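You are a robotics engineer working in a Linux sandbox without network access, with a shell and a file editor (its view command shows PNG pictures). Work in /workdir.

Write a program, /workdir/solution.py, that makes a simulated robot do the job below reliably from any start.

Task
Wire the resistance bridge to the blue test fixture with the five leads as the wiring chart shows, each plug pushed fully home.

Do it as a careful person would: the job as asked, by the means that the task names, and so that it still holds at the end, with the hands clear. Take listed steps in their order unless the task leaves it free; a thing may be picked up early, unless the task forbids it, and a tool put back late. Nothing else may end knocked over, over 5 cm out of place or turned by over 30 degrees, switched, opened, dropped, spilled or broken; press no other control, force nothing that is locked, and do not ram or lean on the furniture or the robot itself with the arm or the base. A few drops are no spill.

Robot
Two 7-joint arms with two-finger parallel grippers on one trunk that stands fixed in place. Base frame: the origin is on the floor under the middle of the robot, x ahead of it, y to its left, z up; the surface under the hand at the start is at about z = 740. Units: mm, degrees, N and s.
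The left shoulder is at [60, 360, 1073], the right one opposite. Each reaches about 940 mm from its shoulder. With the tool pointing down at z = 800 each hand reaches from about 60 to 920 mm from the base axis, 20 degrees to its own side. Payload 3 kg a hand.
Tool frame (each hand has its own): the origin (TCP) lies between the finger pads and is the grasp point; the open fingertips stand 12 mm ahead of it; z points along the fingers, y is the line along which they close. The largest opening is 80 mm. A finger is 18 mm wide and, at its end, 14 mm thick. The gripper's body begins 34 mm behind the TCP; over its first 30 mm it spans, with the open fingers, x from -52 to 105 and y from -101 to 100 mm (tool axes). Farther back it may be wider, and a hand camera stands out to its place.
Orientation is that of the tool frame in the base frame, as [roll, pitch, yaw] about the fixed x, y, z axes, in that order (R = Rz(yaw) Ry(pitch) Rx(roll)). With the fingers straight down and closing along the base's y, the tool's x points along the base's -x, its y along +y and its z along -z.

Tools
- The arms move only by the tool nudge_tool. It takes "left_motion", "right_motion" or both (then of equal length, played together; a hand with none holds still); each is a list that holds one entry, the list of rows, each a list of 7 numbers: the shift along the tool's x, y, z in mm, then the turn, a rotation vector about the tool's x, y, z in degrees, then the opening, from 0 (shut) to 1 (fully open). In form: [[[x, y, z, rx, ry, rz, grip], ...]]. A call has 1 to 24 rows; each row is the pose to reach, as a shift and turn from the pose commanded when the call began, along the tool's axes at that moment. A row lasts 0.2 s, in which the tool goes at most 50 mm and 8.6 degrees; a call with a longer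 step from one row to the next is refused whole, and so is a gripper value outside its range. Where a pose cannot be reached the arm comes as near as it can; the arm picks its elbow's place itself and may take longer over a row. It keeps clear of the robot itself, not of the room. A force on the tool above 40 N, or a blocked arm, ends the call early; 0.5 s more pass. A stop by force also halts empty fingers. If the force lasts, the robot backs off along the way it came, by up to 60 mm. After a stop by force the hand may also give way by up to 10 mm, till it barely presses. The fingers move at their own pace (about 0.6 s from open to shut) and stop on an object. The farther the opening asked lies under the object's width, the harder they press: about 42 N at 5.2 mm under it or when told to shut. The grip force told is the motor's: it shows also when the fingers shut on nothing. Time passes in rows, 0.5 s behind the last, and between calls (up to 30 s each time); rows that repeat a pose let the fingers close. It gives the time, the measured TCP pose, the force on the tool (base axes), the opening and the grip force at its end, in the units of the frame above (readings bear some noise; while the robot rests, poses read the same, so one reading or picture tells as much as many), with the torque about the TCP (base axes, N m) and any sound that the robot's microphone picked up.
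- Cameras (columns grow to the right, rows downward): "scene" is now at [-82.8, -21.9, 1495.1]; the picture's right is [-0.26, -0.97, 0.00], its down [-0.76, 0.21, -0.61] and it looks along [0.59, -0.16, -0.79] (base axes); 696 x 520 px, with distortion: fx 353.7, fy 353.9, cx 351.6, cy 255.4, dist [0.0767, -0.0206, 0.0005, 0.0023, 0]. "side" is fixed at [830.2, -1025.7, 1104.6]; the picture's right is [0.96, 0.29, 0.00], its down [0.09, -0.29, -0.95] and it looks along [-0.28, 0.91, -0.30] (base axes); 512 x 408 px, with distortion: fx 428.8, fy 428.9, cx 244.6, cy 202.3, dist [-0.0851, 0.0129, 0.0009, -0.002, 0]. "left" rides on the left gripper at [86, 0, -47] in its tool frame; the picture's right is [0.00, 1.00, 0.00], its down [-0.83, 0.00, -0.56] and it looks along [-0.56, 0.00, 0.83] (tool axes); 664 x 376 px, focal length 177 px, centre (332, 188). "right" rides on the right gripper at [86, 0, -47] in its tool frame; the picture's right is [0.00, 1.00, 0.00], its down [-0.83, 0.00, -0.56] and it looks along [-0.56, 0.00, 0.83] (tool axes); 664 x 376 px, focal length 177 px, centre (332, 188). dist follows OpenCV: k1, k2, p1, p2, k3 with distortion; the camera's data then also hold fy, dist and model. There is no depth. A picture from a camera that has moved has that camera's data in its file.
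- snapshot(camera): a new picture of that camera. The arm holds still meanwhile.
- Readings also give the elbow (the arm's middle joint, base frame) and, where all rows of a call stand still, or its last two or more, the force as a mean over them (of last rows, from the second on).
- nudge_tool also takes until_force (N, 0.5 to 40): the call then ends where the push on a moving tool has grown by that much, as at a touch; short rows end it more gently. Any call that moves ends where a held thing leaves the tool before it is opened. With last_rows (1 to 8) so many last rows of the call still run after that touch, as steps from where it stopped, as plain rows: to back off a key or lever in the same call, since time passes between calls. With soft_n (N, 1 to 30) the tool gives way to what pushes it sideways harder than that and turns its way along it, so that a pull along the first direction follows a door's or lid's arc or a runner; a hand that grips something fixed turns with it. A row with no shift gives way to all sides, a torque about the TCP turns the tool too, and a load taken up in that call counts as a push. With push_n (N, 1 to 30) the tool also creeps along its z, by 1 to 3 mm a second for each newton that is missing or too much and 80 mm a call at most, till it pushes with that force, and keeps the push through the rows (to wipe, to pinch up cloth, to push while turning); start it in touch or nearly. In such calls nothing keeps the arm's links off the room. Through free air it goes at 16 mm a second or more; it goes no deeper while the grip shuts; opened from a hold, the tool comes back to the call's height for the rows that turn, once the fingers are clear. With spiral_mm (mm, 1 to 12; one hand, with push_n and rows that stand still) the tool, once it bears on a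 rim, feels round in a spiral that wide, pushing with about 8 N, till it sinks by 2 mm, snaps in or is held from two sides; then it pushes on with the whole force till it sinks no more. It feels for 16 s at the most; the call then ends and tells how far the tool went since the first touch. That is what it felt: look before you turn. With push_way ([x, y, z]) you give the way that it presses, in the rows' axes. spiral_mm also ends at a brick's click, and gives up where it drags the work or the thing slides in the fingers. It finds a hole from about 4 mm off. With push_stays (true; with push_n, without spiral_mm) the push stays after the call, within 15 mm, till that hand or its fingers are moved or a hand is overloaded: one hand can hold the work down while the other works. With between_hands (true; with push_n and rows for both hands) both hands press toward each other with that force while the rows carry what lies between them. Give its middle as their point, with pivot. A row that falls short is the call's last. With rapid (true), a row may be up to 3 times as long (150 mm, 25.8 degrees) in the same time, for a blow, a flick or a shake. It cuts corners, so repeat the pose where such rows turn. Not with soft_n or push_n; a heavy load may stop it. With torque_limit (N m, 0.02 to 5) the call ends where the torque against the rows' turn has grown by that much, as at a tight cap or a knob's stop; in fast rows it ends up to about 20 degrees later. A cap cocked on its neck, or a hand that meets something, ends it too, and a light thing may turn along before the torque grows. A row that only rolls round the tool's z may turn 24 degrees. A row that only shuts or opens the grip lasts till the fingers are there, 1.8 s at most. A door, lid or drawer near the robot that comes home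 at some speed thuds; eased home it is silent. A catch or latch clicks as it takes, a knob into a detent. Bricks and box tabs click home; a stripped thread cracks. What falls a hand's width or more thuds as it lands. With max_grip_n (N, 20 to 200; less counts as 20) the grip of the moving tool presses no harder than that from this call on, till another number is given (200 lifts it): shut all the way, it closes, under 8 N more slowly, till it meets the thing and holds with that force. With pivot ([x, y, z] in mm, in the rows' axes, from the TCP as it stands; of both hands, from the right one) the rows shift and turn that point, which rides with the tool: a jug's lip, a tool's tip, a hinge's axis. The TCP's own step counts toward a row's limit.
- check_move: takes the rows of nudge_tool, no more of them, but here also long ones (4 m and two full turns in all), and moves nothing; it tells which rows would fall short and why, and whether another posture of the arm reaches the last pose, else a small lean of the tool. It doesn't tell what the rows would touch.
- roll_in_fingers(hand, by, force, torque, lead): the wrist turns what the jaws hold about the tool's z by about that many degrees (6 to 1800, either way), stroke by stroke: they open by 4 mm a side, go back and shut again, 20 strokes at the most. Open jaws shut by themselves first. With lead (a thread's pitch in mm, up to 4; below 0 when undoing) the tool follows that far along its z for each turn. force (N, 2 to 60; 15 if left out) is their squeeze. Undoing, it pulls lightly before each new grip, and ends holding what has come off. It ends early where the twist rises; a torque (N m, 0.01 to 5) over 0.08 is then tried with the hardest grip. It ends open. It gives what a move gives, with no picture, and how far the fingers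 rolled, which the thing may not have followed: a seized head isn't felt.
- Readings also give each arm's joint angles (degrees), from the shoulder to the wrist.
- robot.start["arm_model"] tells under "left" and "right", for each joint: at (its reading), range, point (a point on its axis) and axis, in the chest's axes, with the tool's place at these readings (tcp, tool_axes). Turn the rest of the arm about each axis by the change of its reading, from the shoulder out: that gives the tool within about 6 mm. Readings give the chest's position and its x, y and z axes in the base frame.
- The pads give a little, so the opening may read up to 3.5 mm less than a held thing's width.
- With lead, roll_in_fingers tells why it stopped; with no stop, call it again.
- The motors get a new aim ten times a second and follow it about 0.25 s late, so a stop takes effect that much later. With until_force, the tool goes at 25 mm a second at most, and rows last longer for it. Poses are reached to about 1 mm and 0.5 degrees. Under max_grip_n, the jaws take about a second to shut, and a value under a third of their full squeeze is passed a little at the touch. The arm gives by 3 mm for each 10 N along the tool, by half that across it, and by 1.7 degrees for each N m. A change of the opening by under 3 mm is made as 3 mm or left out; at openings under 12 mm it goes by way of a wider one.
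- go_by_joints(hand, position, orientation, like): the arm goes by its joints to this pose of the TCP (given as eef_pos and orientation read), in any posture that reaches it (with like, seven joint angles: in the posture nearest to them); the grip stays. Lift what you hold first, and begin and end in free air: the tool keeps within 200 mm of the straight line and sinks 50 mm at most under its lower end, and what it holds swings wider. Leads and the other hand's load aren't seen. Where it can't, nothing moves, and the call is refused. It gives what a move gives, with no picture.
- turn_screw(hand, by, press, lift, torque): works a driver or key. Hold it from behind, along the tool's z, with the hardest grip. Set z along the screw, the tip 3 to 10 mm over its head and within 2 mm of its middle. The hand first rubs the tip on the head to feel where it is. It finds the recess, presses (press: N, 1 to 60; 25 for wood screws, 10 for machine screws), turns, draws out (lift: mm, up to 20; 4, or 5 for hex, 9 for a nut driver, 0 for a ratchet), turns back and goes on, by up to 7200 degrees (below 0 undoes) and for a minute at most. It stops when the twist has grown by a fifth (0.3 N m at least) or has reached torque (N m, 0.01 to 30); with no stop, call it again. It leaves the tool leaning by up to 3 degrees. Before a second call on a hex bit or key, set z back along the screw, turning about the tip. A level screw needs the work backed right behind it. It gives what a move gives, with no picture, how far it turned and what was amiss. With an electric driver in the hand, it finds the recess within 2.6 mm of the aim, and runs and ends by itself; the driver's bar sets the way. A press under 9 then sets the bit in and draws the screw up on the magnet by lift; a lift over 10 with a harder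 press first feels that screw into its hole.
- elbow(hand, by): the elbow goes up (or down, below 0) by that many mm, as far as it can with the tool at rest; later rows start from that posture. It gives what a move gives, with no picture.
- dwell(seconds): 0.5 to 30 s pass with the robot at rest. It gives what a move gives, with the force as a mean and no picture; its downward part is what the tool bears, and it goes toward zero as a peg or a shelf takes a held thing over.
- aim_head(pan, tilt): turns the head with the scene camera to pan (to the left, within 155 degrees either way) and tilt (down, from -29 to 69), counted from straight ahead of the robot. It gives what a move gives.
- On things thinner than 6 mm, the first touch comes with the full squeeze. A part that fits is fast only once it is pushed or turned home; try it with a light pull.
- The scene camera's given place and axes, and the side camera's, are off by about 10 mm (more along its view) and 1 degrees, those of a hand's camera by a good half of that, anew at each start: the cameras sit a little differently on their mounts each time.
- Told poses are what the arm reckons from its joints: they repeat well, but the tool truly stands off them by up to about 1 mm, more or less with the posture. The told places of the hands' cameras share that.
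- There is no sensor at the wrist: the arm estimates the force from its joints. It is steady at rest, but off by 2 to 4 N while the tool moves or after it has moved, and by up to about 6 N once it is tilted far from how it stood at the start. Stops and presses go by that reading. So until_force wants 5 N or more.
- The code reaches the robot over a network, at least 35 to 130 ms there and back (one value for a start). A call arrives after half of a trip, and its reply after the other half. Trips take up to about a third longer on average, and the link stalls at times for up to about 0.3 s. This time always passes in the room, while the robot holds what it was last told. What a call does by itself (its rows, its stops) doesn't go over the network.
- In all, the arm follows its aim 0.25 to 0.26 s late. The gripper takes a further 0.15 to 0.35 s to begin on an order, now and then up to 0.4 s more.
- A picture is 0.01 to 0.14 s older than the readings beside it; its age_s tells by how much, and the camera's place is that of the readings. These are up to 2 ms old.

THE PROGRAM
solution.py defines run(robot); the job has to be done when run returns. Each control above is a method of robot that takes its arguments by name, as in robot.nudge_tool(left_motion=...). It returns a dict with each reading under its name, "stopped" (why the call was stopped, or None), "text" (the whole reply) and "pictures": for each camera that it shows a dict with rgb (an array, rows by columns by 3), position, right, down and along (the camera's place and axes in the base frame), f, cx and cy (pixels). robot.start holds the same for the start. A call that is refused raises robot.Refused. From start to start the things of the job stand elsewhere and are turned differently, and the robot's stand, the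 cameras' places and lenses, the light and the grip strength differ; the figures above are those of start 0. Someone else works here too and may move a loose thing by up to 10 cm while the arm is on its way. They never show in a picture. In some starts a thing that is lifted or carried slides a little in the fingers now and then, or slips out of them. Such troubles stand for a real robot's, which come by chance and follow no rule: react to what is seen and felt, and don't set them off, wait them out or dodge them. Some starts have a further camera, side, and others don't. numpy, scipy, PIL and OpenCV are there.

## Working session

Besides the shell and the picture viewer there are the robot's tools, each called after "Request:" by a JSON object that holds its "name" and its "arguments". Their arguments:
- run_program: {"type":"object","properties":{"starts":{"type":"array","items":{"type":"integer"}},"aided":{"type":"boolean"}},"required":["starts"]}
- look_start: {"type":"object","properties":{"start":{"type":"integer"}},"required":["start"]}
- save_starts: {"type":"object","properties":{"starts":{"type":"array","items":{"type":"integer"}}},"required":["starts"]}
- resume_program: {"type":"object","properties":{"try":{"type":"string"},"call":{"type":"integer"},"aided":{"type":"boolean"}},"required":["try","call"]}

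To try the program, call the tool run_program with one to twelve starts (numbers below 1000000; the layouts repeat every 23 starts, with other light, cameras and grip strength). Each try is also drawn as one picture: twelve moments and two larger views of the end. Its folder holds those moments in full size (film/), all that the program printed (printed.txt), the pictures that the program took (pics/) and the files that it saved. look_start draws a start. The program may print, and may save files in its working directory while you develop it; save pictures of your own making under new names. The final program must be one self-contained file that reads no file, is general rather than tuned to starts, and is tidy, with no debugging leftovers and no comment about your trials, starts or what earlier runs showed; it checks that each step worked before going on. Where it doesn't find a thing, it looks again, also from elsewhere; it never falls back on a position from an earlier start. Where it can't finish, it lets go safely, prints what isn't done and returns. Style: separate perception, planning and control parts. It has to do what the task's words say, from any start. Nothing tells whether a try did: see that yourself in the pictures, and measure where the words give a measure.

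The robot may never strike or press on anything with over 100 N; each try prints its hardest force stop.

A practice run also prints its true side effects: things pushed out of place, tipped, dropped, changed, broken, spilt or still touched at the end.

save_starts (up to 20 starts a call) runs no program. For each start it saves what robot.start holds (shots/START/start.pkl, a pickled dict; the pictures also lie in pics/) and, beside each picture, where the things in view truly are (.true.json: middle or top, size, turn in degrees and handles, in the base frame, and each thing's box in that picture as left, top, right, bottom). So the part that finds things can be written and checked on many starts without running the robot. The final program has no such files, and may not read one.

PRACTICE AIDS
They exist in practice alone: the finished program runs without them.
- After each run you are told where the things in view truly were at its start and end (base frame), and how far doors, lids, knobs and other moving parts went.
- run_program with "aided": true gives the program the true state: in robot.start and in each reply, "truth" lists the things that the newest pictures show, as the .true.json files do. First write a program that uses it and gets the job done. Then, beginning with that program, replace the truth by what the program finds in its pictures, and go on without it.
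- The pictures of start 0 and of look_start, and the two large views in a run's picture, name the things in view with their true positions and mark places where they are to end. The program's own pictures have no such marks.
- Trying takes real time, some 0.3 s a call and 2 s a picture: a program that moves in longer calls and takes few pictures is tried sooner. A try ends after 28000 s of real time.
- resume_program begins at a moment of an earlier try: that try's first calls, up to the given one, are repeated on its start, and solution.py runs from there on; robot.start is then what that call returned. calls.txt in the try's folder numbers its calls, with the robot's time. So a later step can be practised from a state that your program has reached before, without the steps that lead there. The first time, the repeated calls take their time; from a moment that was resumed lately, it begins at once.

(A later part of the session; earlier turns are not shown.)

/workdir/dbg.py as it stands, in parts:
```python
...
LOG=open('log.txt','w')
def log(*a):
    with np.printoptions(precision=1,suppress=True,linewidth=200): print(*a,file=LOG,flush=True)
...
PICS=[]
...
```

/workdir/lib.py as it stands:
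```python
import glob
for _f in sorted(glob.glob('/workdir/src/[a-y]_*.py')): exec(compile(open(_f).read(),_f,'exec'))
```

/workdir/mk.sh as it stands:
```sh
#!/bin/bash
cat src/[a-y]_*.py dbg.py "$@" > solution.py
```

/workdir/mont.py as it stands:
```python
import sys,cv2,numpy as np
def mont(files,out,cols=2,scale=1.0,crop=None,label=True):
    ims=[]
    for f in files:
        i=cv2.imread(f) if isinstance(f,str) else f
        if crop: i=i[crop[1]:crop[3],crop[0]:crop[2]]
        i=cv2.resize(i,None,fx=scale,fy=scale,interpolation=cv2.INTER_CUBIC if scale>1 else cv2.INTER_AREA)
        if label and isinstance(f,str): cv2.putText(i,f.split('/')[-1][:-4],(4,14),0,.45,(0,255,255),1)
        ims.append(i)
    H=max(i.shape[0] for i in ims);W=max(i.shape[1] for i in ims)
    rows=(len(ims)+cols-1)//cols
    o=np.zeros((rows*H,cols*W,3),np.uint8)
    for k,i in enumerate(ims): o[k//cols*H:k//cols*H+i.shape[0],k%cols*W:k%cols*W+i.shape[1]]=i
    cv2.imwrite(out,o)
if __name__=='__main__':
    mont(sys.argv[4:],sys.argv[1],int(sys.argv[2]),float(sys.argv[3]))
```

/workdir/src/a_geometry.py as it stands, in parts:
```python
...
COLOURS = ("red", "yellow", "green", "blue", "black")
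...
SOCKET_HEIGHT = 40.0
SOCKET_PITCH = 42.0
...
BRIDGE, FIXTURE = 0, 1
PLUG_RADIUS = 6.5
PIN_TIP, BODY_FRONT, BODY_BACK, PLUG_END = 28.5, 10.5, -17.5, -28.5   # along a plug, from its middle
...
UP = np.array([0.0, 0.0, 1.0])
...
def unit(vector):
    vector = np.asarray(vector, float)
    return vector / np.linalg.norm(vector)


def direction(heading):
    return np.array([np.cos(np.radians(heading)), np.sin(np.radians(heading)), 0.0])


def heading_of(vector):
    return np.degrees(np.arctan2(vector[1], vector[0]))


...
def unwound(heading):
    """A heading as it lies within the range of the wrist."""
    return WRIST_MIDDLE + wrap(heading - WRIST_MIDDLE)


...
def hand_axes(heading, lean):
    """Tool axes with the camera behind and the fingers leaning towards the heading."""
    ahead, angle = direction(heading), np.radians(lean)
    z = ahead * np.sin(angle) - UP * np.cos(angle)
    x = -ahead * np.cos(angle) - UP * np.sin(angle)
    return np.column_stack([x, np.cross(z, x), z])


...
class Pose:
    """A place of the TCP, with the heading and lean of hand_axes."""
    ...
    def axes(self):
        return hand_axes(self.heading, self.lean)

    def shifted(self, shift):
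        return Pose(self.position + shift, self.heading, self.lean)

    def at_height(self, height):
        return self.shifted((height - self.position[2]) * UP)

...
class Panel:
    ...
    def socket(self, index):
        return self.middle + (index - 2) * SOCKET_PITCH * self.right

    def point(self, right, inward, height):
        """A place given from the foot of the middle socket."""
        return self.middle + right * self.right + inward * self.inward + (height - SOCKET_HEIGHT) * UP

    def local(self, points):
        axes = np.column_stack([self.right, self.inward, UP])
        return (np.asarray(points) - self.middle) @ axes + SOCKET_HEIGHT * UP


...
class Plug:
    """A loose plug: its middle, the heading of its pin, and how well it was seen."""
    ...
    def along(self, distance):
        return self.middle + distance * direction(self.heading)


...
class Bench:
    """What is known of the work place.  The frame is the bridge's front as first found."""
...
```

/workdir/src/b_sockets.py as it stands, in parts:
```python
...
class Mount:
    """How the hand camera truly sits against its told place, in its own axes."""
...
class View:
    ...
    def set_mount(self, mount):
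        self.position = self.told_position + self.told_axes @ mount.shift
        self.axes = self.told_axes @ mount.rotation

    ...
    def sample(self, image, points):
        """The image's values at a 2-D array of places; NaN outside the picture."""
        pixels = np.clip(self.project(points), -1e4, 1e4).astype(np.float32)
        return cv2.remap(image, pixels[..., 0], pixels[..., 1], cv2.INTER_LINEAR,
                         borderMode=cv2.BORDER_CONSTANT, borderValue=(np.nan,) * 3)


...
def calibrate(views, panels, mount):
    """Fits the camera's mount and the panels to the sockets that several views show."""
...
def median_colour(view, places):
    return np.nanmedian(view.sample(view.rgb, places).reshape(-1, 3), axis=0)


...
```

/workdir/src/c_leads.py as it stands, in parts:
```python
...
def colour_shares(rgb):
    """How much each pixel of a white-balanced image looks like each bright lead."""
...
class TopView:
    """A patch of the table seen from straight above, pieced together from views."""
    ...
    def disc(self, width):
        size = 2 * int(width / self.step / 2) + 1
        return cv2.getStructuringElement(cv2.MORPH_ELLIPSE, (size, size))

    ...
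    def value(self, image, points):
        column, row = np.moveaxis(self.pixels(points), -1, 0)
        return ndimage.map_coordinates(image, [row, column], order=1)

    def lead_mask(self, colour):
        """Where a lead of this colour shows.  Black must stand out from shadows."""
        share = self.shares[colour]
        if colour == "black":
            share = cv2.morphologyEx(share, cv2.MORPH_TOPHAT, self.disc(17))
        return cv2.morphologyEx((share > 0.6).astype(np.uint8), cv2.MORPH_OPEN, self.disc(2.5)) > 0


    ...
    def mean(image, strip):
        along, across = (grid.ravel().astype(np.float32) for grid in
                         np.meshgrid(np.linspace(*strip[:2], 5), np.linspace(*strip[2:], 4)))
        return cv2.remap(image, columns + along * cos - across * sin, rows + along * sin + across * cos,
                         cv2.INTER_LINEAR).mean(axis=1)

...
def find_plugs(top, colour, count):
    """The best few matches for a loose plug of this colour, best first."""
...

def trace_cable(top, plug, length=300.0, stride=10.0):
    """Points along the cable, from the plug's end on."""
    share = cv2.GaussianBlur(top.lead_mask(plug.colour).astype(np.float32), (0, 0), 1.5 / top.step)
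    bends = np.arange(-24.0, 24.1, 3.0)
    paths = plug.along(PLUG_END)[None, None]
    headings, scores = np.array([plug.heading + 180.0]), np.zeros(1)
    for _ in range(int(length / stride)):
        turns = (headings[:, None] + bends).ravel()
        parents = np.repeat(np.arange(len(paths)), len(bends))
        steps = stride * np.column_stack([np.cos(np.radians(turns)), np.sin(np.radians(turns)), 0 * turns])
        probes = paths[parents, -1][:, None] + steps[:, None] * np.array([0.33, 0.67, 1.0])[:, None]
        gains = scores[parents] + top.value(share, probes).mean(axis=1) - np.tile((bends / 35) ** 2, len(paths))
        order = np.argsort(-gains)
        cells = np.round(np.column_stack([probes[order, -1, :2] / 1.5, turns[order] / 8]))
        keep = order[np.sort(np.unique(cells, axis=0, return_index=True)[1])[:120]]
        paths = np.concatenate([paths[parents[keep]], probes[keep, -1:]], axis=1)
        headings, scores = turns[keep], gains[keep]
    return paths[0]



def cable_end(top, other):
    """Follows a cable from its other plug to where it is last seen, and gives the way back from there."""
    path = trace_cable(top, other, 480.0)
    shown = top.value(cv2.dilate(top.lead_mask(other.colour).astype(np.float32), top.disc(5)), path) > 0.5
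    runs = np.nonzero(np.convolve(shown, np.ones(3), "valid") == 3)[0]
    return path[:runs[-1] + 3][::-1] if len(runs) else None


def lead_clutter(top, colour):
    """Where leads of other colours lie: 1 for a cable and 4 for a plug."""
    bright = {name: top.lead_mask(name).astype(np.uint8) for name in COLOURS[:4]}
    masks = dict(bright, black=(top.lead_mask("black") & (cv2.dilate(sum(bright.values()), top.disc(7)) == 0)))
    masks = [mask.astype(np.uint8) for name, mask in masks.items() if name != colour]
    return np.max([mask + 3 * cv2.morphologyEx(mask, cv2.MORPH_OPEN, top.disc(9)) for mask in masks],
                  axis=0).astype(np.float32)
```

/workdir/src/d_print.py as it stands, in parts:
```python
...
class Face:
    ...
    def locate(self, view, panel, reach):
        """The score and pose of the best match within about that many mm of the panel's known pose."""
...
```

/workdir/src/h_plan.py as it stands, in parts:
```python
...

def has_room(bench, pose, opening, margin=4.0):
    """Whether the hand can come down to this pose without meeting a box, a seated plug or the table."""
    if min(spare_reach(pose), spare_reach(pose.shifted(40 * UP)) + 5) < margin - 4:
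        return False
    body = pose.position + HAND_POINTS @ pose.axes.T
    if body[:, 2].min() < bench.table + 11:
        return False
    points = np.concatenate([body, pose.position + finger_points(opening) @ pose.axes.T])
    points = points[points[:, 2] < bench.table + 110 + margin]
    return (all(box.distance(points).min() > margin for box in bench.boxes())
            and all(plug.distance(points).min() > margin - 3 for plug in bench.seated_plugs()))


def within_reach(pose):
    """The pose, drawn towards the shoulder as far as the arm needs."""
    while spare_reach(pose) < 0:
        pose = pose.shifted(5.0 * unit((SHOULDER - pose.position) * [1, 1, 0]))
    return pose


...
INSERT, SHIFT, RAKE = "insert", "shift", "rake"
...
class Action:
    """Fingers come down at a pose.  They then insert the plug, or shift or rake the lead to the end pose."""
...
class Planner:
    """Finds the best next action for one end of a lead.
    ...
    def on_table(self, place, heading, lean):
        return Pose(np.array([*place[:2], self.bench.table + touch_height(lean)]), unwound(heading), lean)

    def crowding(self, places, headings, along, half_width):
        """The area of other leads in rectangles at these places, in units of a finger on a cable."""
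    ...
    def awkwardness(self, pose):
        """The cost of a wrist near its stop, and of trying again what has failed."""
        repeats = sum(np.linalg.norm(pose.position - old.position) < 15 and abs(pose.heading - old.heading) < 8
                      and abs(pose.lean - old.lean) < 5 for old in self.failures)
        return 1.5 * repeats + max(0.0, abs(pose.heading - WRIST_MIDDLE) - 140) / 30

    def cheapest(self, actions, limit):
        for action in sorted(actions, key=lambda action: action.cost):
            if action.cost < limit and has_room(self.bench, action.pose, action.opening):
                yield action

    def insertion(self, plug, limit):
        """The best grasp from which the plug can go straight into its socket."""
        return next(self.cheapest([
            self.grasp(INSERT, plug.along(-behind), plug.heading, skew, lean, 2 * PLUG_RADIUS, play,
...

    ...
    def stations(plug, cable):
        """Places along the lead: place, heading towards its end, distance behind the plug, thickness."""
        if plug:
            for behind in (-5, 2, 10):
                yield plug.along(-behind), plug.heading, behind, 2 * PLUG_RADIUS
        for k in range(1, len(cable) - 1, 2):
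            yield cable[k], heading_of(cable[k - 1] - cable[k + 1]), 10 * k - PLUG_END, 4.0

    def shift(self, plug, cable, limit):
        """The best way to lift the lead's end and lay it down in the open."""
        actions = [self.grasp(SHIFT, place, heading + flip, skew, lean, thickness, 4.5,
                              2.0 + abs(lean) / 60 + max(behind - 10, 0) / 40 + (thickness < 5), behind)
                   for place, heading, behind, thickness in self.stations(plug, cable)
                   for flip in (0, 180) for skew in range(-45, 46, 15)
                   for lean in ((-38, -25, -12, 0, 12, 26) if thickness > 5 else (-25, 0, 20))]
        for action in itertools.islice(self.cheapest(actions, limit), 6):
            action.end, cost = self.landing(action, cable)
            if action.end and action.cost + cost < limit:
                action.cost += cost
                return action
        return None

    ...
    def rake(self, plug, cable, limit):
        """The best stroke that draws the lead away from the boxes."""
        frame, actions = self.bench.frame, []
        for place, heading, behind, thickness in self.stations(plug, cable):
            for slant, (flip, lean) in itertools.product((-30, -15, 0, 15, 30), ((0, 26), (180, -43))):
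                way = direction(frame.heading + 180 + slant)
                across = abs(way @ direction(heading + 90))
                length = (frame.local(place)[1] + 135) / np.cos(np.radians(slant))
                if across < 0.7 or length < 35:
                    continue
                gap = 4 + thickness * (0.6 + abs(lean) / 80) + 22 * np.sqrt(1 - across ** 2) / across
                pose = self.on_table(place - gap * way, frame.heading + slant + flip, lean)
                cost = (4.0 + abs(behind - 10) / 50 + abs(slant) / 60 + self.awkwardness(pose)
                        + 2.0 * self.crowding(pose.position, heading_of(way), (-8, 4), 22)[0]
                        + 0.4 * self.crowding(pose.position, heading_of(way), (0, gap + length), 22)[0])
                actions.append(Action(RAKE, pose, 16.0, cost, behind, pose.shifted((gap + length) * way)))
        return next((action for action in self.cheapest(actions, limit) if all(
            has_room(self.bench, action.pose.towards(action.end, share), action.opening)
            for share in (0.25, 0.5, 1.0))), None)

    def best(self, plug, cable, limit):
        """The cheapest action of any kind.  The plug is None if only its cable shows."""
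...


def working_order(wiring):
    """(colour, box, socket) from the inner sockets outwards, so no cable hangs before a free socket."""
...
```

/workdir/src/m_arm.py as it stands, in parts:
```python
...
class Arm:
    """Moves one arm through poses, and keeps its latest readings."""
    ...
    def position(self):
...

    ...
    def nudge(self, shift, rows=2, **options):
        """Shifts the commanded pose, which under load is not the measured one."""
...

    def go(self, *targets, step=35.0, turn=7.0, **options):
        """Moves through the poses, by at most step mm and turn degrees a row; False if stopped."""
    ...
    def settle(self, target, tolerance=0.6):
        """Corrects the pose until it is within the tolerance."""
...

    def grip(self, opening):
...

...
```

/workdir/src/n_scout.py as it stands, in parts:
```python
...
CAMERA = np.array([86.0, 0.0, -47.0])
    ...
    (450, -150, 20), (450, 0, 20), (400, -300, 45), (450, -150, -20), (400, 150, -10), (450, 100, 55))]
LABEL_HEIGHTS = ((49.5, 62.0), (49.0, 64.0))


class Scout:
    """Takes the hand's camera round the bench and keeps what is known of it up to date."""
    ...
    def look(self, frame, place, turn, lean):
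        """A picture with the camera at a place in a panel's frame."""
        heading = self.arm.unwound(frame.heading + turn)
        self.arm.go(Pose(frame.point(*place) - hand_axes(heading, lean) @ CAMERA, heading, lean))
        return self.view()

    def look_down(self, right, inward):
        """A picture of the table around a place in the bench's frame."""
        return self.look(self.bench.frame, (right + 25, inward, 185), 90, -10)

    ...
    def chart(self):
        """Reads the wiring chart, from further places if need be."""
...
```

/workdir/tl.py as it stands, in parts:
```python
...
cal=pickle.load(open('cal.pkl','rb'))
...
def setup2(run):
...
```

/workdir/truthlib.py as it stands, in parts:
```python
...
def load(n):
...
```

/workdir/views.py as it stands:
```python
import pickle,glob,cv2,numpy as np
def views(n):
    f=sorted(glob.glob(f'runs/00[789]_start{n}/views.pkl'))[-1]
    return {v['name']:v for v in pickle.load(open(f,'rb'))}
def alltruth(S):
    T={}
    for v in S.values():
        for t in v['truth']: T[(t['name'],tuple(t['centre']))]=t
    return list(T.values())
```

View /workdir/v/a.png

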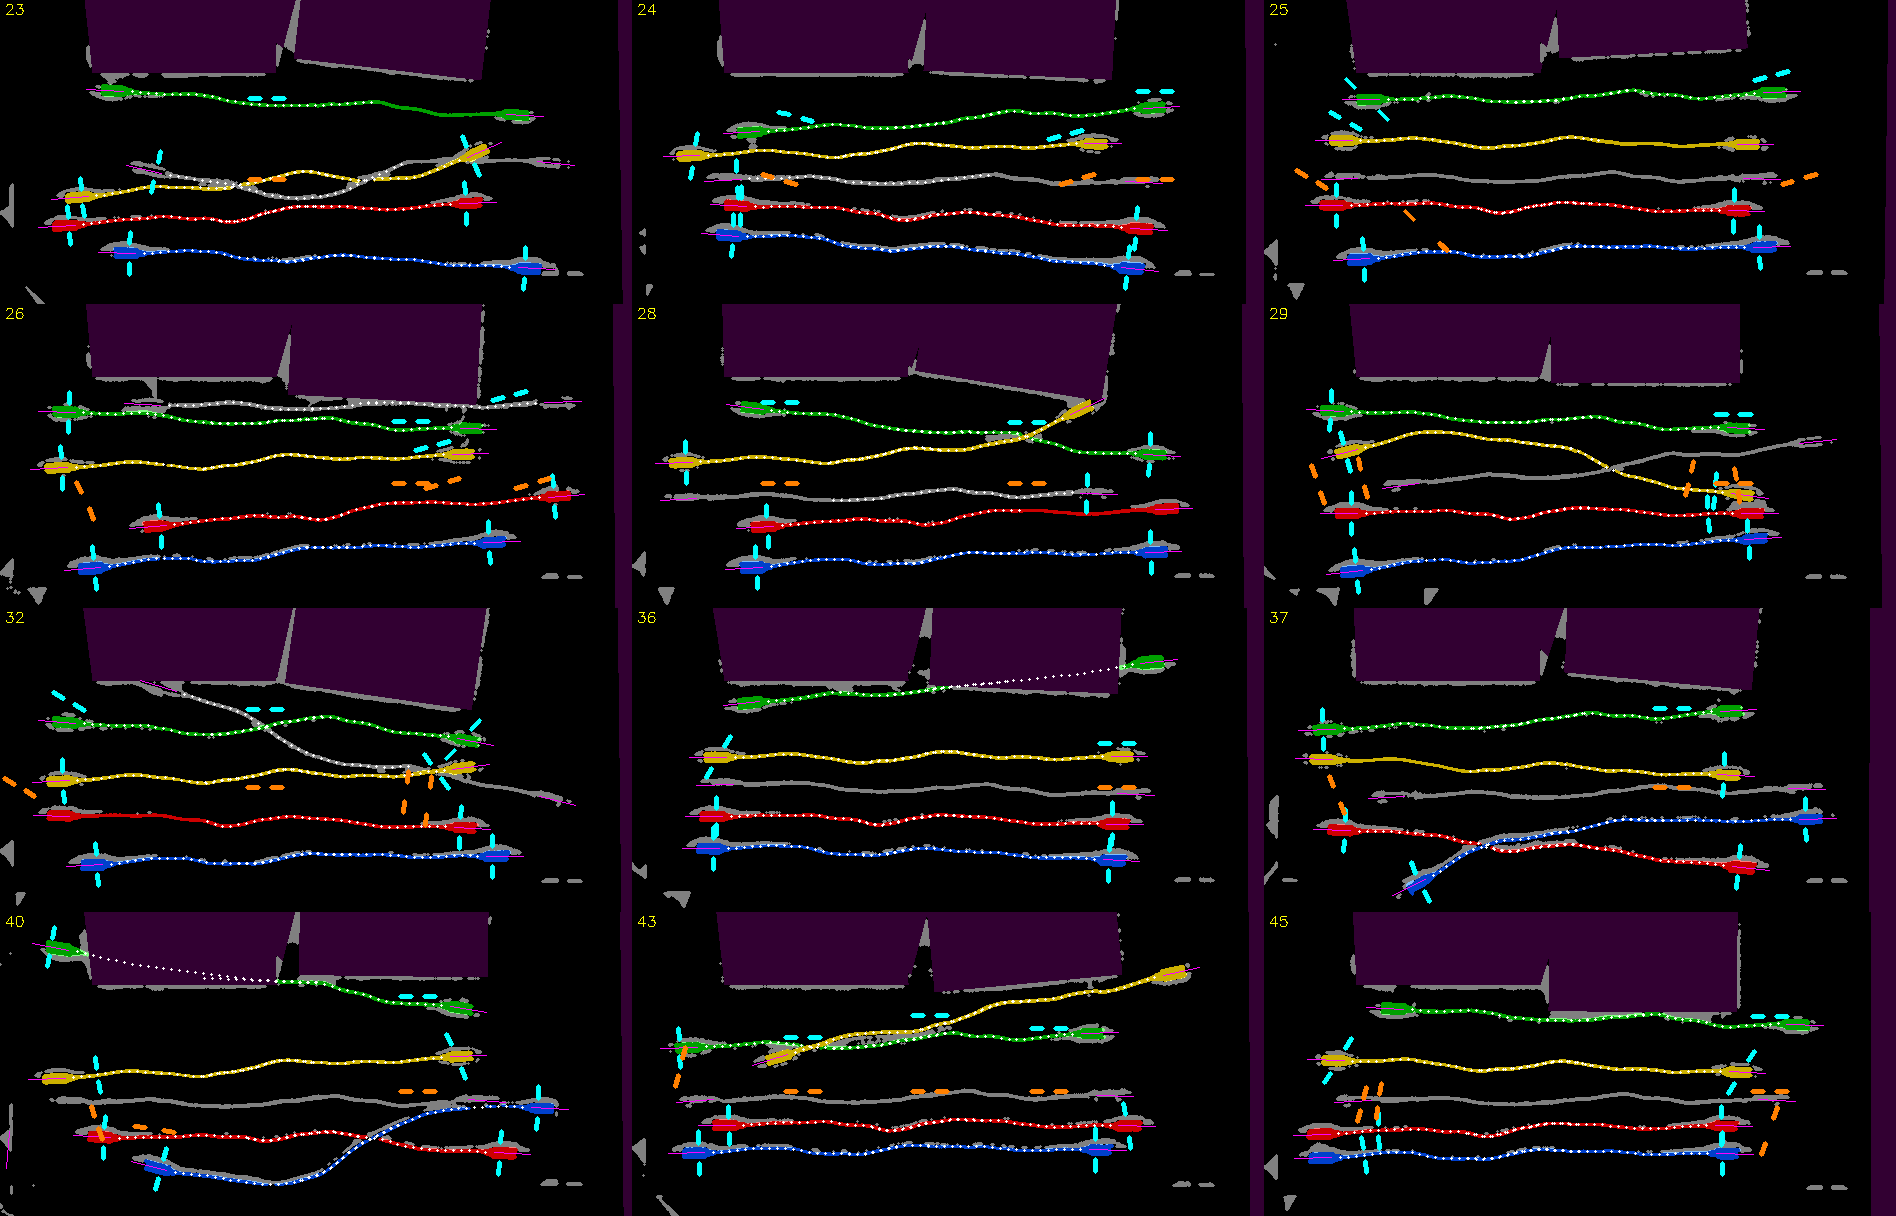

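```bash
cd /workdir && python3 - <<'EOF'
s=open('src/c_leads.py').read()
s=s.replace("cv2.dilate(sum(bright.values()), top.disc(7))","cv2.dilate(sum(bright.values()), top.disc(18))")
s=s.replace("length=300.0","length=420.0")
open('src/c_leads.py','w').write(s)
s=open('src/h_plan.py').read()
s=s.replace("margin=4.0):","margin=2.5):").replace("< margin - 4:","< margin - 2.5:").replace("bench.table + 11:","bench.table + 7.5:").replace("> margin - 3 for plug","> margin - 2 for plug")
s=s.replace('''            for behind in (-5, 2, 10):
''','''            yield plug.along(20), plug.heading, -20, 4.0
            for behind in (-5, 2, 10):
''')
s=s.replace("((-38, -25, -12, 0, 12, 26) if thickness > 5 else (-25, 0, 20))","((-46, -35, -24, -12, 0, 12, 26) if behind < 30 else (-25, 0, 20))")
a=s.index('            for slant, (flip, lean) in'); b=s.index('        return next((action for action in self.cheapest(actions, limit) if all(')
s=s[:a]+'''            for slant, (flip, lean), goal in itertools.product(range(-30, 31, 15), ((0, 26), (180, -46)),
                                                               (-85, -110, -135)):
                way = direction(frame.heading + 180 + slant)
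                across = abs(way @ direction(heading + 90))
                length = (frame.local(place)[1] - goal) / np.cos(np.radians(slant))
                if across < 0.7 or length < 35 or behind < -10:
                    continue
                gap = 3 + thickness * (0.5 + abs(lean) / 90) + 20 * np.sqrt(1 - across ** 2) / across
                pose = self.on_table(place - gap * way, frame.heading + slant + flip, lean)
                cost = (4.0 + abs(behind - 10) / 50 + abs(slant) / 40 + (goal + 135) / 50 + self.awkwardness(pose)
                        + 2.0 * self.crowding(pose.position, heading_of(way), (-8, 4), 22)[0]
                        + 0.4 * self.crowding(pose.position, heading_of(way), (0, gap + length + 6), 30)[0])
                actions.append(Action(RAKE, pose, 14.0, cost, behind, pose.shifted((gap + length) * way)))
'''+s[b:]
open('src/h_plan.py','w').write(s)
EOF
cat > t19.py <<'EOF'
from tl import *
for run in sorted(glob.glob('runs/011_*')):
  R,V,b,k=setup2(run); T=[t for r in R for t in r['truth']]; s=run[-2:]
  br=[t for t in T if t['name']=='resistance bridge'][0]; tb=np.array([*br['centre'][:2],780.])-75*direction(45)
  for extra in ([],V[k+3:k+5],V[k+2:k+8]):
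    m=Mount(); P=b.panels; m,P,e=calibrate(V[1:k],P,Mount(*pickle.load(open(run+'/cal.pkl','rb'))[:2]))
    for _ in range(2): m,P,e=calibrate(V[1:k]+extra,P,m)
    for v in V: v.set_mount(m)
    b2=Bench(P[0],P,b.white); top=TopView(V[k+2:k+6],b2,(-230,-290),(560,90),1.25); E=[]
    for c in COLOURS[:4]:
      for p in find_plugs(top,c,2):
        t=min([t for t in T if t['name']==c+' banana plug'],key=lambda t:np.linalg.norm(t['centre']-p.middle))
        E.append(b.frame.local(p.middle)-b.frame.local(t['centre']))
    s+=f' | n{len(e)} br{P[0].local(tb)-[0,0,40]} pl{np.mean(E,0)[:2]}'
  print(s)
EOF
python3 t19.py
```

```text
23 | n46 br[ 1.9 -0.7  0.5] pl[-1.7  0.5] | n55 br[ 2.  -0.9  0.6] pl[-1.7  0.4] | n60 br[ 1.9 -1.1  0.5] pl[-1.9  0.4]
24 | n42 br[-0.5 -0.5 -0.5] pl[ 1. -1.] | n52 br[-0.6 -0.7 -0.7] pl[ 0.7 -0.9] | n57 br[-0.8 -0.7 -0.7] pl[ 0.7 -0.7]
25 | n46 br[-0.  -0.9  0.4] pl[-0.8  0.1] | n56 br[ 0.1 -1.   0.3] pl[-0.9  0. ] | n64 br[ 0.1 -1.1  0.4] pl[-1.  0.]
26 | n43 br[ 0.2  1.2 -0.4] pl[-0.7 -1.2] | n53 br[ 0.1  1.2 -0.3] pl[-0.6 -1.1] | n57 br[ 0.   1.1 -0.4] pl[-0.7 -1.1]
28 | n42 br[-0.8  1.1 -0.4] pl[ 0.6 -1. ] | n52 br[-0.7  1.2 -0.6] pl[ 0.6 -1.1] | n56 br[-0.7  1.1 -0.6] pl[ 0.5 -1.1]
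29 | n46 br[-0.2 -0.6 -0.6] pl[-1.1 -0.5] | n56 br[ 0.2 -0.4 -0.3] pl[-0.9 -0.9] | n60 br[ 0.2 -0.3 -0.3] pl[-0.8 -0.9]
32 | n44 br[1.9 0.8 0.7] pl[-2.7 -1.6] | n54 br[2.  0.8 0.9] pl[-2.7 -1.7] | n58 br[1.9 0.8 0.8] pl[-2.6 -1.6]
36 | n42 br[-0.6  0.4 -0.3] pl[ 0.4 -1.3] | n53 br[-1.1  0.6 -0.3] pl[ 0.5 -0.8] | n58 br[-1.1  0.7 -0.4] pl[ 0.5 -0.9]
37 | n41 br[1.5 0.  0.4] pl[-1.5 -0.5] | n50 br[ 1.2 -0.   0.2] pl[-1.7 -0.3] | n55 br[ 1.1 -0.2  0.1] pl[-1.7  0. ]
40 | n45 br[-0.5 -0.8 -0.2] pl[-1.5  0.8] | n55 br[ 0.2 -0.7  0. ] pl[-1.3  0.1] | n62 br[ 0.3 -0.7  0.2] pl[-1.3  0.1]
43 | n45 br[ 1.1 -0.2  0.1] pl[-1.8 -0.2] | n55 br[ 1.3 -0.3 -0. ] pl[-2.  -0.4] | n63 br[ 1.1 -0.4  0.1] pl[-1.9 -0.2]
45 | n44 br[3.5 0.8 0.2] pl[-2.5 -2.2] | n53 br[ 2.9  0.7 -0. ] pl[-2.6 -1.7] | n57 br[ 2.6  0.4 -0.1] pl[-2.8 -1.5]
```

```bash
cd /workdir && python3 - <<'EOF'
s=open('src/n_scout.py').read()
s=s.replace('''        heading = self.arm.unwound(frame.heading + turn)
        self.arm.go(Pose(frame.point(*place) - hand_axes(heading, lean) @ CAMERA, heading, lean))
''','''        heading = unwound(frame.heading + turn)
        self.arm.go(within_reach(Pose(frame.point(*place) - hand_axes(heading, lean) @ CAMERA, heading, lean)))
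''')
s=s.replace("(right + 25, inward, 185), 90, -10)","(right + 25, min(inward, -45), 185), 90, -10)")
s+='''
    def follow(self, view, box):
        """Notes where a box now stands if a picture shows that it has moved; False if it doesn't show the box."""
        known, face = self.bench.panels[box], self.faces[box]
        score, panel = face.locate(view, known, 8)
        if score < PLAIN_MATCH:
            score, panel = face.locate(view, known, 110)
        aside, inward, _ = known.local(panel.middle)
        log('    follow', box, '%.2f' % score, known.local(panel.middle)[:2], '%.1f' % (panel.heading - known.heading))
        if score >= PLAIN_MATCH and (abs(aside) > 2.5 or abs(inward) > 6 or abs(panel.heading - known.heading) > 4):
            self.bench.panels[box] = panel
        return score >= PLAIN_MATCH

    def overview(self):
        """The whole strip of table in front of the boxes."""
        rights = sorted((-130, 60, 250, 440), reverse=self.bench.frame.local(self.arm.position)[0] > 150)
        return TopView([self.look_down(right, -110) for right in rights], self.bench, (-230, -290), (560, 90), 1.25)

    def close_up(self, colour, place):
        """The table around a place, and the plug of this colour that lies there, if any."""
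        for _ in range(2):
            right, inward, _ = self.bench.frame.local(place)
            top = TopView([self.look_down(right, inward)], self.bench,
                          (right - 125, max(inward - 125, -300)), (right + 125, inward + 125), 1.0)
            plug = next((plug for plug in find_plugs(top, colour, 1) if plug.score > PLAIN_PLUG[colour]), None)
            if plug is None or np.linalg.norm((plug.middle - place)[:2]) < 50:
                break
            place = plug.middle
        return top, plug

    def seated(self, box):
        """The colour of the plug in each socket of a box, or None."""
        view = self.look(self.bench.panels[box], (0, -165, 165), 0, 20)
        self.follow(view, box)
        return [seated_colour(view, self.bench, box, index) for index in range(5)]
'''
s=s.replace("LABEL_HEIGHTS = ((49.5, 62.0), (49.0, 64.0))\n",'''LABEL_HEIGHTS = ((49.5, 62.0), (49.0, 64.0))
PLAIN_MATCH = 0.45
PLAIN_PLUG = {colour: 0.62 if colour == "black" else 0.5 for colour in COLOURS}
''')
open('src/n_scout.py','w').write(s)
s=open('src/c_leads.py').read()
s+='''

def bright_colour(rgb):
    """The bright colour that most of these white-balanced pixels have, or None."""
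    shares = {name: share.mean() for name, share in colour_shares(np.nan_to_num(rgb)).items()}
    return max(shares, key=shares.get) if max(shares.values()) > 0.45 else None


def seated_colour(view, bench, box, index):
    """The colour of the plug in a socket, or None, from a picture of the panel from in front and above."""
    panel, right = bench.panels[box], (index - 2) * SOCKET_PITCH
    body = view.sample(view.rgb, panel.point(right + np.arange(-3.0, 3.1)[None, :, None],
                                             np.arange(-26.0, -14.0)[:, None, None], SOCKET_HEIGHT))
    paper = median_colour(view, panel.point(np.arange(-100.0, 100.0)[None, :, None], 0.0, 48.0))
    return bright_colour(body / bench.white) or ("black" if np.median(body) < 0.5 * paper.mean() else None)


def held_colour(view, bench, hand):
    """The colour of the plug between the fingers, from a picture taken in this pose of the hand."""
    steps = np.arange(-2.0, 2.1, 0.5)
    places = (hand.position - 7.5 * UP - 8 * direction(hand.heading)
              + steps[None, :, None] * hand.axes[:, 1] + steps[:, None, None] * UP)
    return bright_colour(view.sample(view.rgb, places) / bench.white) or "black"
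'''
open('src/c_leads.py','w').write(s)
EOF
cat > src/p_hand.py <<'EOF'

# =============================================================================
# Control: handling a lead
# =============================================================================

PLUG_WIDTHS = (9.5, 13.8)
TOUCH_FORCE, DRAG_FORCE, PUSH_FORCE = 7.0, 14.0, 33.0


class Mishap(Exception):
    """A step didn't work, and may be tried again."""


class Handler:
    """Carries out the planner's actions.  Each begins and ends at the travelling height."""

    def __init__(self, arm, scout):
        self.arm, self.scout, self.bench = arm, scout, scout.bench

    def raised(self, pose):
        return within_reach(pose.at_height(self.bench.table + TRAVEL_HEIGHT))

    def rise(self, **options):
        pose = self.arm.pose
        waypoints = [pose.shifted(40 * UP)] if pose.position[2] < self.bench.table + TRAVEL_HEIGHT - 50 else []
        return self.arm.go(*waypoints, self.raised(pose), step=20.0, **options)

    def come_down(self, pose):
        """Brings the fingertips down on the table, or on what lies there."""
        hover = pose.shifted(16 * UP)
        if not self.arm.go(self.raised(pose), pose.shifted(45 * UP), hover, step=30.0):
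            raise Mishap("the way down is blocked")
        self.arm.settle(hover)
        reached = self.arm.pose
        if np.linalg.norm(reached.position - hover.position) > 2.5 or abs(reached.heading - pose.heading) > 4:
            raise Mishap("the place is out of reach")
        self.arm.go(pose.shifted(-3 * UP), step=2.0, until_force=TOUCH_FORCE)
        log('    down', self.arm.position - pose.position, self.arm.force, self.arm.reply['stopped'])

    def release(self):
        self.arm.grip(RELEASE_OPENING)
        self.rise()

    def take(self, action):
        """Shuts the fingers on a lead; gives the pose in which they did."""
        self.arm.opening = action.opening
        self.come_down(action.pose)
        self.arm.grip(0.0)
        log('    took', self.arm.width, self.arm.position - action.pose.position)
        return self.arm.pose

    def lay(self, pose):
        """Sets down what the fingers hold."""
        if self.arm.go(self.raised(pose), pose.shifted(12 * UP), step=20.0):
            self.arm.go(pose, step=3.0, until_force=TOUCH_FORCE)
        self.release()

    def shift(self, action):
        start = self.take(action)
        if self.arm.width < 0.5:
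            raise Mishap("the fingers shut on nothing")
        lifted = [start.shifted(40 * UP), self.raised(start), self.raised(action.end)]
        if not self.arm.go(*lifted, step=5.0, until_force=DRAG_FORCE):
            log('    shift stopped', self.arm.reply['stopped'], self.arm.force)
            raise Mishap("the lead is caught, or has slipped")
        self.lay(action.end)

    def rake(self, action):
        self.arm.opening = action.opening
        self.come_down(action.pose)
        end = action.end.at_height(self.arm.position[2] + 0.6)
        free = self.arm.go(end, step=5.0, until_force=DRAG_FORCE)
        log('    raked', self.arm.position - end.position, self.arm.force, self.arm.reply['stopped'])
        self.arm.nudge(3 * unit(action.pose.position - action.end.position) + 3 * UP)
        self.rise()
        if not free:
            raise Mishap("the lead is caught")

    def check_hold(self):
        if not PLUG_WIDTHS[0] < self.arm.width < PLUG_WIDTHS[1]:
            raise Mishap("no single plug is between the fingers")

    def insert(self, action, colour, box, index):
        """Takes a plug to its socket and pushes it home."""
        arm, taken = self.arm, self.take(action)
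        self.check_hold()
        above_plug = taken.position[2] - self.bench.table - PLUG_RADIUS

        def at_depth(depth):
            panel = self.bench.panels[box]
            return Pose(panel.socket(index) + (depth - PIN_TIP - action.behind) * panel.inward + above_plug * UP,
                        unwound(panel.heading), action.pose.lean)

        front, lifted = self.raised(at_depth(-45)), self.raised(taken)
        moved = arm.go(taken.shifted(40 * UP), lifted, Pose(lifted.position, front.heading, front.lean), front,
                       step=25.0)
        self.check_hold()
        if not moved:
            raise Mishap("the lead is caught")
        view = self.scout.view()
        if held_colour(view, self.bench, arm.pose) != colour:
            self.lay(taken)
            raise Mishap("another plug is between the fingers")
        if not self.scout.follow(view, box):
            self.scout.seated(box)
        arm.go(self.raised(at_depth(-30)), at_depth(-25).shifted(20 * UP), at_depth(-9), step=20.0)
        self.check_hold()
        home = any(self.enter(at_depth, offset) for offset in (0.0, 4.0, -4.0)) and self.push_home(at_depth)
        if not home:
            arm.go(at_depth(-20), step=6.0)
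            self.check_hold()
            self.rise()
            self.lay(taken)
            raise Mishap("the plug didn't go home")
        arm.grip(RELEASE_OPENING)
        arm.go(at_depth(HOME_DEPTH).shifted(25 * UP), self.raised(at_depth(0)), step=20.0)

    def depth(self, at_depth):
        mouth = at_depth(0.0)
        return (self.arm.position - mouth.position) @ direction(mouth.heading)

    def enter(self, at_depth, offset):
        """Feels the pin into the socket, aiming this much above it; whether it went in."""
        arm, before = self.arm, at_depth(-9).shifted(offset * UP)
        arm.settle(before)
        self.rest_force, arm.snapped = arm.force, False
        arm.go(at_depth(14).shifted(offset * UP), step=1.5, until_force=TOUCH_FORCE)
        log('    enter', offset, '%.1f' % self.depth(at_depth), arm.force - self.rest_force, arm.width, arm.snapped)
        if self.depth(at_depth) < 6 and arm.width > PLUG_WIDTHS[0]:
            arm.nudge(np.zeros(3), rows=4, push_n=11.0, spiral_mm=5.0,
                      push_way=[*map(float, direction(before.heading) @ arm.axes)])
            log('    spiral', '%.1f' % self.depth(at_depth), arm.position - at_depth(self.depth(at_depth)).position, arm.reply['stopped'], arm.snapped)
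        self.check_hold()
        if self.depth(at_depth) < 6:
            arm.nudge(-10 * direction(before.heading))
            return False
        return True

    def push_home(self, at_depth):
        """Pushes in short steps till the plug snaps in, then takes the push off; whether it snapped."""
        arm, inward, push = self.arm, direction(at_depth(0).heading), 0.0
        while not arm.snapped and push < PUSH_FORCE and self.depth(at_depth) < HOME_DEPTH + 8:
            if not arm.nudge(1.5 * inward):
                break
            push = (self.rest_force - arm.force) @ inward
            log('      push %.1f %.1f' % (self.depth(at_depth), push), arm.snapped)
        arm.nudge(-max(push - 4, 0) * 0.2 * inward)
        return arm.snapped
EOF
cat > src/q_job.py <<'EOF'

# =============================================================================
# Control: the job
# =============================================================================

PARKED = Pose(np.array([180.0, 650.0, 1100.0]), 0.0, 0.0)
MAX_ROUNDS, MAX_SETBACKS = 60, 10
EASY = 2.0


@dataclass
class End:
    """One end of a lead, the socket that it is for, and how it has gone so far."""
    colour: str
    box: int
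    index: int
    place: np.ndarray = None
    setbacks: int = 0
    failures: list = field(default_factory=list)

    def __str__(self):
        return f"the {self.colour} lead to socket {self.index + 1} of the {('bridge', 'fixture')[self.box]}"


class Job:
    """Works through the ends of the leads, looking again before each action."""

    def __init__(self, robot):
        self.robot, self.arm = robot, Arm(robot, "right")
        self.scout = Scout(self.arm)
        self.bench = self.handler = None
        self.ends = []

    def prepare(self):
        Arm(self.robot, "left").go(PARKED)
        self.arm.opening = RELEASE_OPENING
        self.scout.survey()
        self.bench, self.handler = self.scout.bench, Handler(self.arm, self.scout)
        self.ends = [End(*end) for end in working_order(self.scout.chart())]
        self.find_ends(self.scout.overview())

    def is_done(self, end):
        return (end.box, end.index) in self.bench.plugged

    def partner(self, end):
        return next(other for other in self.ends if other.colour == end.colour and other is not end)

    def find_ends(self, top):
        """Gives each open end its loose plug, the left one to the bridge; returns these by (colour, box)."""
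        found, frame = {}, self.bench.frame
        for colour in COLOURS:
            boxes = sorted(end.box for end in self.ends if end.colour == colour and not self.is_done(end))
            plugs = find_plugs(top, colour, 5) if boxes else []
            plugs = likeliest_ends(top, [plug for plug in plugs if plug.score > PLAIN_PLUG[colour] - 0.1], len(boxes))
            plugs.sort(key=lambda plug: frame.local(plug.middle)[0])
            if len(plugs) == 1 and len(boxes) == 2 and frame.local(plugs[0].middle)[0] > 130:
                boxes = [FIXTURE]
            found.update({(colour, box): plug for box, plug in zip(boxes, plugs)})
        for end in self.ends:
            plug = found.get((end.colour, end.box))
            end.place = plug.middle if plug else None
        return found

    def plan(self, end):
        """Looks at the end's plug, and at the whole table if it can't simply be taken."""
        near = None
        if end.place is not None:
            top, near = self.scout.close_up(end.colour, end.place)
            action = near and Planner(self.bench, top, end.colour, end.box, end.failures).insertion(near, EASY)
            if action:
                return action
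        top = self.scout.overview()
        found = self.find_ends(top)
        plug = found.get((end.colour, end.box))
        if plug and near and np.linalg.norm(plug.middle - near.middle) < 8:
            plug = near
        elif plug:
            plug = self.scout.close_up(end.colour, plug.middle)[1]
        other = self.partner(end)
        if self.is_done(other):
            panel = self.bench.panels[other.box]
            start = Plug(end.colour, panel.point((other.index - 2) * SOCKET_PITCH, -25, PLUG_RADIUS), panel.heading)
        else:
            start = found.get((other.colour, other.box))
        cable = trace_cable(top, plug) if plug else start and cable_end(top, start)
        if cable is None:
            return None
        log('   plug', plug and (self.bench.frame.local(plug.middle)[:2], int(plug.heading), '%.2f' % plug.score))
        return Planner(self.bench, top, end.colour, end.box, end.failures).best(plug, cable, 9.0 + 2 * end.setbacks)

    def work_on(self, end):
        """One action for this end; False if nothing can be done for it just now."""
        log(end, 't=%.0f' % self.arm.reply['time_s'])
        action = self.plan(end)
        if action is None:
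            end.setbacks += 1
            return False
        log('  ', action.kind, '%.1f beh %d hd %d lean %d op %d' % (action.cost, action.behind, action.pose.heading, action.pose.lean, action.opening), self.bench.frame.local(action.pose.position)[:2], action.end and (self.bench.frame.local(action.end.position)[:2], int(action.end.heading)))
        try:
            if action.kind == INSERT:
                self.handler.insert(action, end.colour, end.box, end.index)
                self.bench.plugged[end.box, end.index] = end.colour
            else:
                (self.handler.shift if action.kind == SHIFT else self.handler.rake)(action)
                end.place = end.place if end.place is None else end.place + action.end.position - action.pose.position
                end.setbacks += 0.5
        except Mishap as mishap:
            print(f"{end}: {mishap}")
            log('   MISHAP', mishap)
            self.handler.release()
            end.failures.append(action.pose)
            end.setbacks += 1
        return True

    def inspect(self):
        """Looks at both panels, and forgets the plugs that are no longer in their sockets."""
        for box in (FIXTURE, BRIDGE):
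            colours = self.scout.seated(box)
            log('inspect', box, colours)
            for index, colour in enumerate(colours):
                if colour is None:
                    self.bench.plugged.pop((box, index), None)

    def open_ends(self):
        return [end for end in self.ends if not self.is_done(end)]

    def work(self):
        self.prepare()
        for _ in range(MAX_ROUNDS):
            if not self.open_ends():
                self.inspect()
            hopeful = [end for end in self.open_ends() if end.setbacks < MAX_SETBACKS]
            if not hopeful:
                break
            any(self.work_on(end) for end in hopeful)

    def leave(self):
        """Lets go, and takes the hand up out of the way."""
        self.arm.grip(RELEASE_OPENING)
        if self.handler:
            self.handler.rise()
            self.arm.go(Pose(self.bench.frame.point(130, -220, 300), unwound(self.bench.frame.heading), 0.0))


def run(robot):
    job = Job(robot)
    try:
        job.work()
    except (Unfinished, robot.Refused) as reason:
        print(f"Not done: {reason}")
    job.leave()
    for end in job.open_ends():
        print(f"Not done: {end}")
EOF
cat >> src/c_leads.py <<'EOF'


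def likeliest_ends(top, plugs, count):
    """Of several matches for a plug, those that look best and have a long cable behind them."""
    def merit(plug):
        mask = cv2.dilate(top.lead_mask(plug.colour).astype(np.float32), top.disc(3))
        return plug.score + 0.3 * top.value(mask, trace_cable(top, plug, 150.0)).mean()
    return sorted(plugs, key=merit, reverse=True)[:count]
EOF
cat > dbg2.py <<'EOF'
# ---- development wrappers ----
_survey=Scout.survey
def survey(self):
    _survey(self); pickle.dump((self.mount.turn,self.mount.shift,[(p.middle,p.heading) for p in self.bench.panels],self.bench.white,len(PICS)),open('cal.pkl','wb'))
    log('mount',self.mount.turn,self.mount.shift,[(p.middle,round(float(p.heading),1)) for p in self.bench.panels])
Scout.survey=survey
_work_on=Job.work_on
def work_on(self,end):
    log('#',len(PICS),'call',CALLS[0],end=None) if 0 else LOG.write('#p%d c%d '%(len(PICS),CALLS[0])); return _work_on(self,end)
Job.work_on=work_on
CALLS=[0]
_run=run
class Counted:
    def __init__(s,r): s.r=r
    def __getattr__(s,k):
        v=getattr(s.r,k)
        if k in('start','Refused'): return v
        def f(**kw): CALLS[0]+=1; return v(**kw)
        return f
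def run(robot):
    t=time.time(); _run(Counted(robot)); log('END wall %.0f'%(time.time()-t))
EOF
./mk.sh dbg2.py; python3 -c "import solution"; rm -f log.txt; sed -i 's/^for _f in/def log(*a): pass\nfor _f in/' lib.py; python3 t18.py | grep -v "^[0-9]" | grep -v "'insert'" | cut -c1-140
```

```text
     green 0 [-93.6 -24. ] ('rake', '6.5 beh 38 hd 225 lean -46 op 14', (array([ -55.2, -110. ]), 225))
     yellow 1 [353.1 -90.3] ('rake', '5.4 beh 10 hd 29 lean 26 op 14', (array([ 331.1, -135. ]), 29))
     green 0 [-88.3 -76.2] ('rake', '6.1 beh 10 hd 59 lean 26 op 14', (array([ -69.1, -110. ]), 59))
     green 1 [425.6 -45.1] ('rake', '4.5 beh 10 hd 44 lean 26 op 14', (array([ 415.6, -110. ]), 44))
     yellow 0 [-137.9  -86.5] ('shift', '3.5 beh -5 hd 134 lean -12 op 22', (array([ -97.3, -203.6]), 165))
     green 0 [-104.   -35.1] ('shift', '5.8 beh -20 hd -44 lean 26 op 16', (array([ -41.6, -216.5]), 5))
     green 1 [411.  -26.3] ('rake', '4.7 beh -5 hd 60 lean 26 op 14', (array([ 445.2, -135. ]), 60))
     yellow 1 [352.  -98.3] ('rake', '4.0 beh 10 hd 45 lean 26 op 14', (array([ 342., -135.]), 45))
     green 0 [-154.1  -45.5] ('shift', '3.0 beh -5 hd 132 lean -12 op 22', (array([-137.5, -163.2]), 161))
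     green 1 [362.  -66.4] ('rake', '7.0 beh 98 hd 45 lean 26 op 14', (array([ 263.6, -135. ]), 45))
     black 0 [-47.1 -36.7] ('rake', '6.9 beh 38 hd 45 lean 26 op 14', (array([ -8.7, -85. ]), 45))
     black 1 [467.6 -33.5] ('rake', '6.5 beh 58 hd -119 lean -46 op 14', (array([ 435.4, -135. ]), -119))
     yellow 1 [333.9 -41.1] ('rake', '6.0 beh 58 hd 44 lean 26 op 14', (array([ 281.6, -135. ]), 44))
     green 0 [-84.1 -39.9] ('rake', '5.6 beh 38 hd 44 lean 26 op 14', (array([-45.9, -85. ]), 44))
     red 1 [ 383.4 -172.8] ('shift', '4.3 beh -20 hd 134 lean 0 op 16', (array([ 422.7, -125.8]), 144))
     yellow 0 [-130.9  -96.4] ('shift', '2.2 beh -5 hd 148 lean 0 op 22', (array([-129.9, -130. ]), 146))
     yellow 1 [ 371.3 -149.9] ('shift', '4.0 beh 38 hd -50 lean 0 op 16', (array([ 317.4, -128.9]), -57))
     green 0 [-149.2  -43.9] ('shift', '3.1 beh -5 hd 132 lean -12 op 22', (array([-161.7, -138.6]), 153))
     green 1 [366.1 -66. ] ('shift', '5.3 beh -5 hd 117 lean 12 op 27', (array([ 416. , -128.6]), 139))
     yellow 1 [ 352.8 -110. ] ('shift', '6.5 beh -20 hd 127 lean 12 op 17', (array([ 342.5, -157.2]), 122))
     green 0 [-153.9  -53.6] ('shift', '4.3 beh -5 hd 131 lean 0 op 22', (array([ -80.7, -204.4]), 177))
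     green 1 [357.9 -77.2] ('shift', '5.0 beh -20 hd 109 lean 0 op 17', (array([ 342.6, -157. ]), 123))
     black 0 [-27.2 -10. ] ('rake', '8.1 beh 78 hd 225 lean -46 op 14', (array([  47.6, -110. ]), 225))
     green 0 [-88.1 -29.6] ('rake', '6.7 beh 38 hd 224 lean -46 op 14', (array([-49.8, -85. ]), 224))
     green 1 [423.   21.7] None
     green 0 [-158.7  -62.7] ('shift', '2.6 beh -5 hd 137 lean 0 op 22', (array([-145.6, -146.9]), 157))
     green 1 [357.  -39.1] ('rake', '5.9 beh 78 hd 45 lean 26 op 14', (array([ 279., -110.]), 45))
     green 0 [-161.7   44.5] ('shift', '5.1 beh -5 hd -55 lean 12 op 22', (array([   9.9, -229.9]), 32))
     green 1 [349.9 -31.6] ('shift', '6.3 beh -5 hd -83 lean -24 op 33', (array([ 309.8, -133.1]), -100))
     yellow 0 [-53.  -94.2] ('rake', '5.9 beh 58 hd 45 lean 26 op 14', (array([   2.8, -135. ]), 45))
     yellow 1 [450.6  13.6] ('rake', '5.5 beh 10 hd -119 lean -46 op 14', (array([ 480.1, -135. ]), -119))
     green 0 [-166.2  -80.4] ('shift', '2.7 beh -5 hd 137 lean 0 op 22', (array([-169.9, -103.8]), 121))
     green 1 [348.7 -62.5] ('rake', '4.5 beh 10 hd 45 lean 26 op 14', (array([ 338.7, -110. ]), 45))
     red 0 [-165.4 -188.7] ('shift', '3.4 beh -20 hd 137 lean 0 op 16', (array([-185. , -175.6]), 131))
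     yellow 1 [ 368.3 -111. ] ('shift', '5.6 beh 2 hd 103 lean 0 op 33', (array([ 401.1, -184.4]), 116))
     green 0 [-73.5 -31.5] ('rake', '6.5 beh 38 hd 210 lean -46 op 14', (array([-48.8, -85. ]), 210))
     green 1 [440.5 -51.5] ('rake', '7.6 beh 38 hd 225 lean -46 op 14', (array([ 402., -110.]), 225))
     blue 0 [-163.6 -218.5] ('shift', '3.7 beh -20 hd 136 lean 0 op 16', (array([-161. , -225.6]), 137))
```

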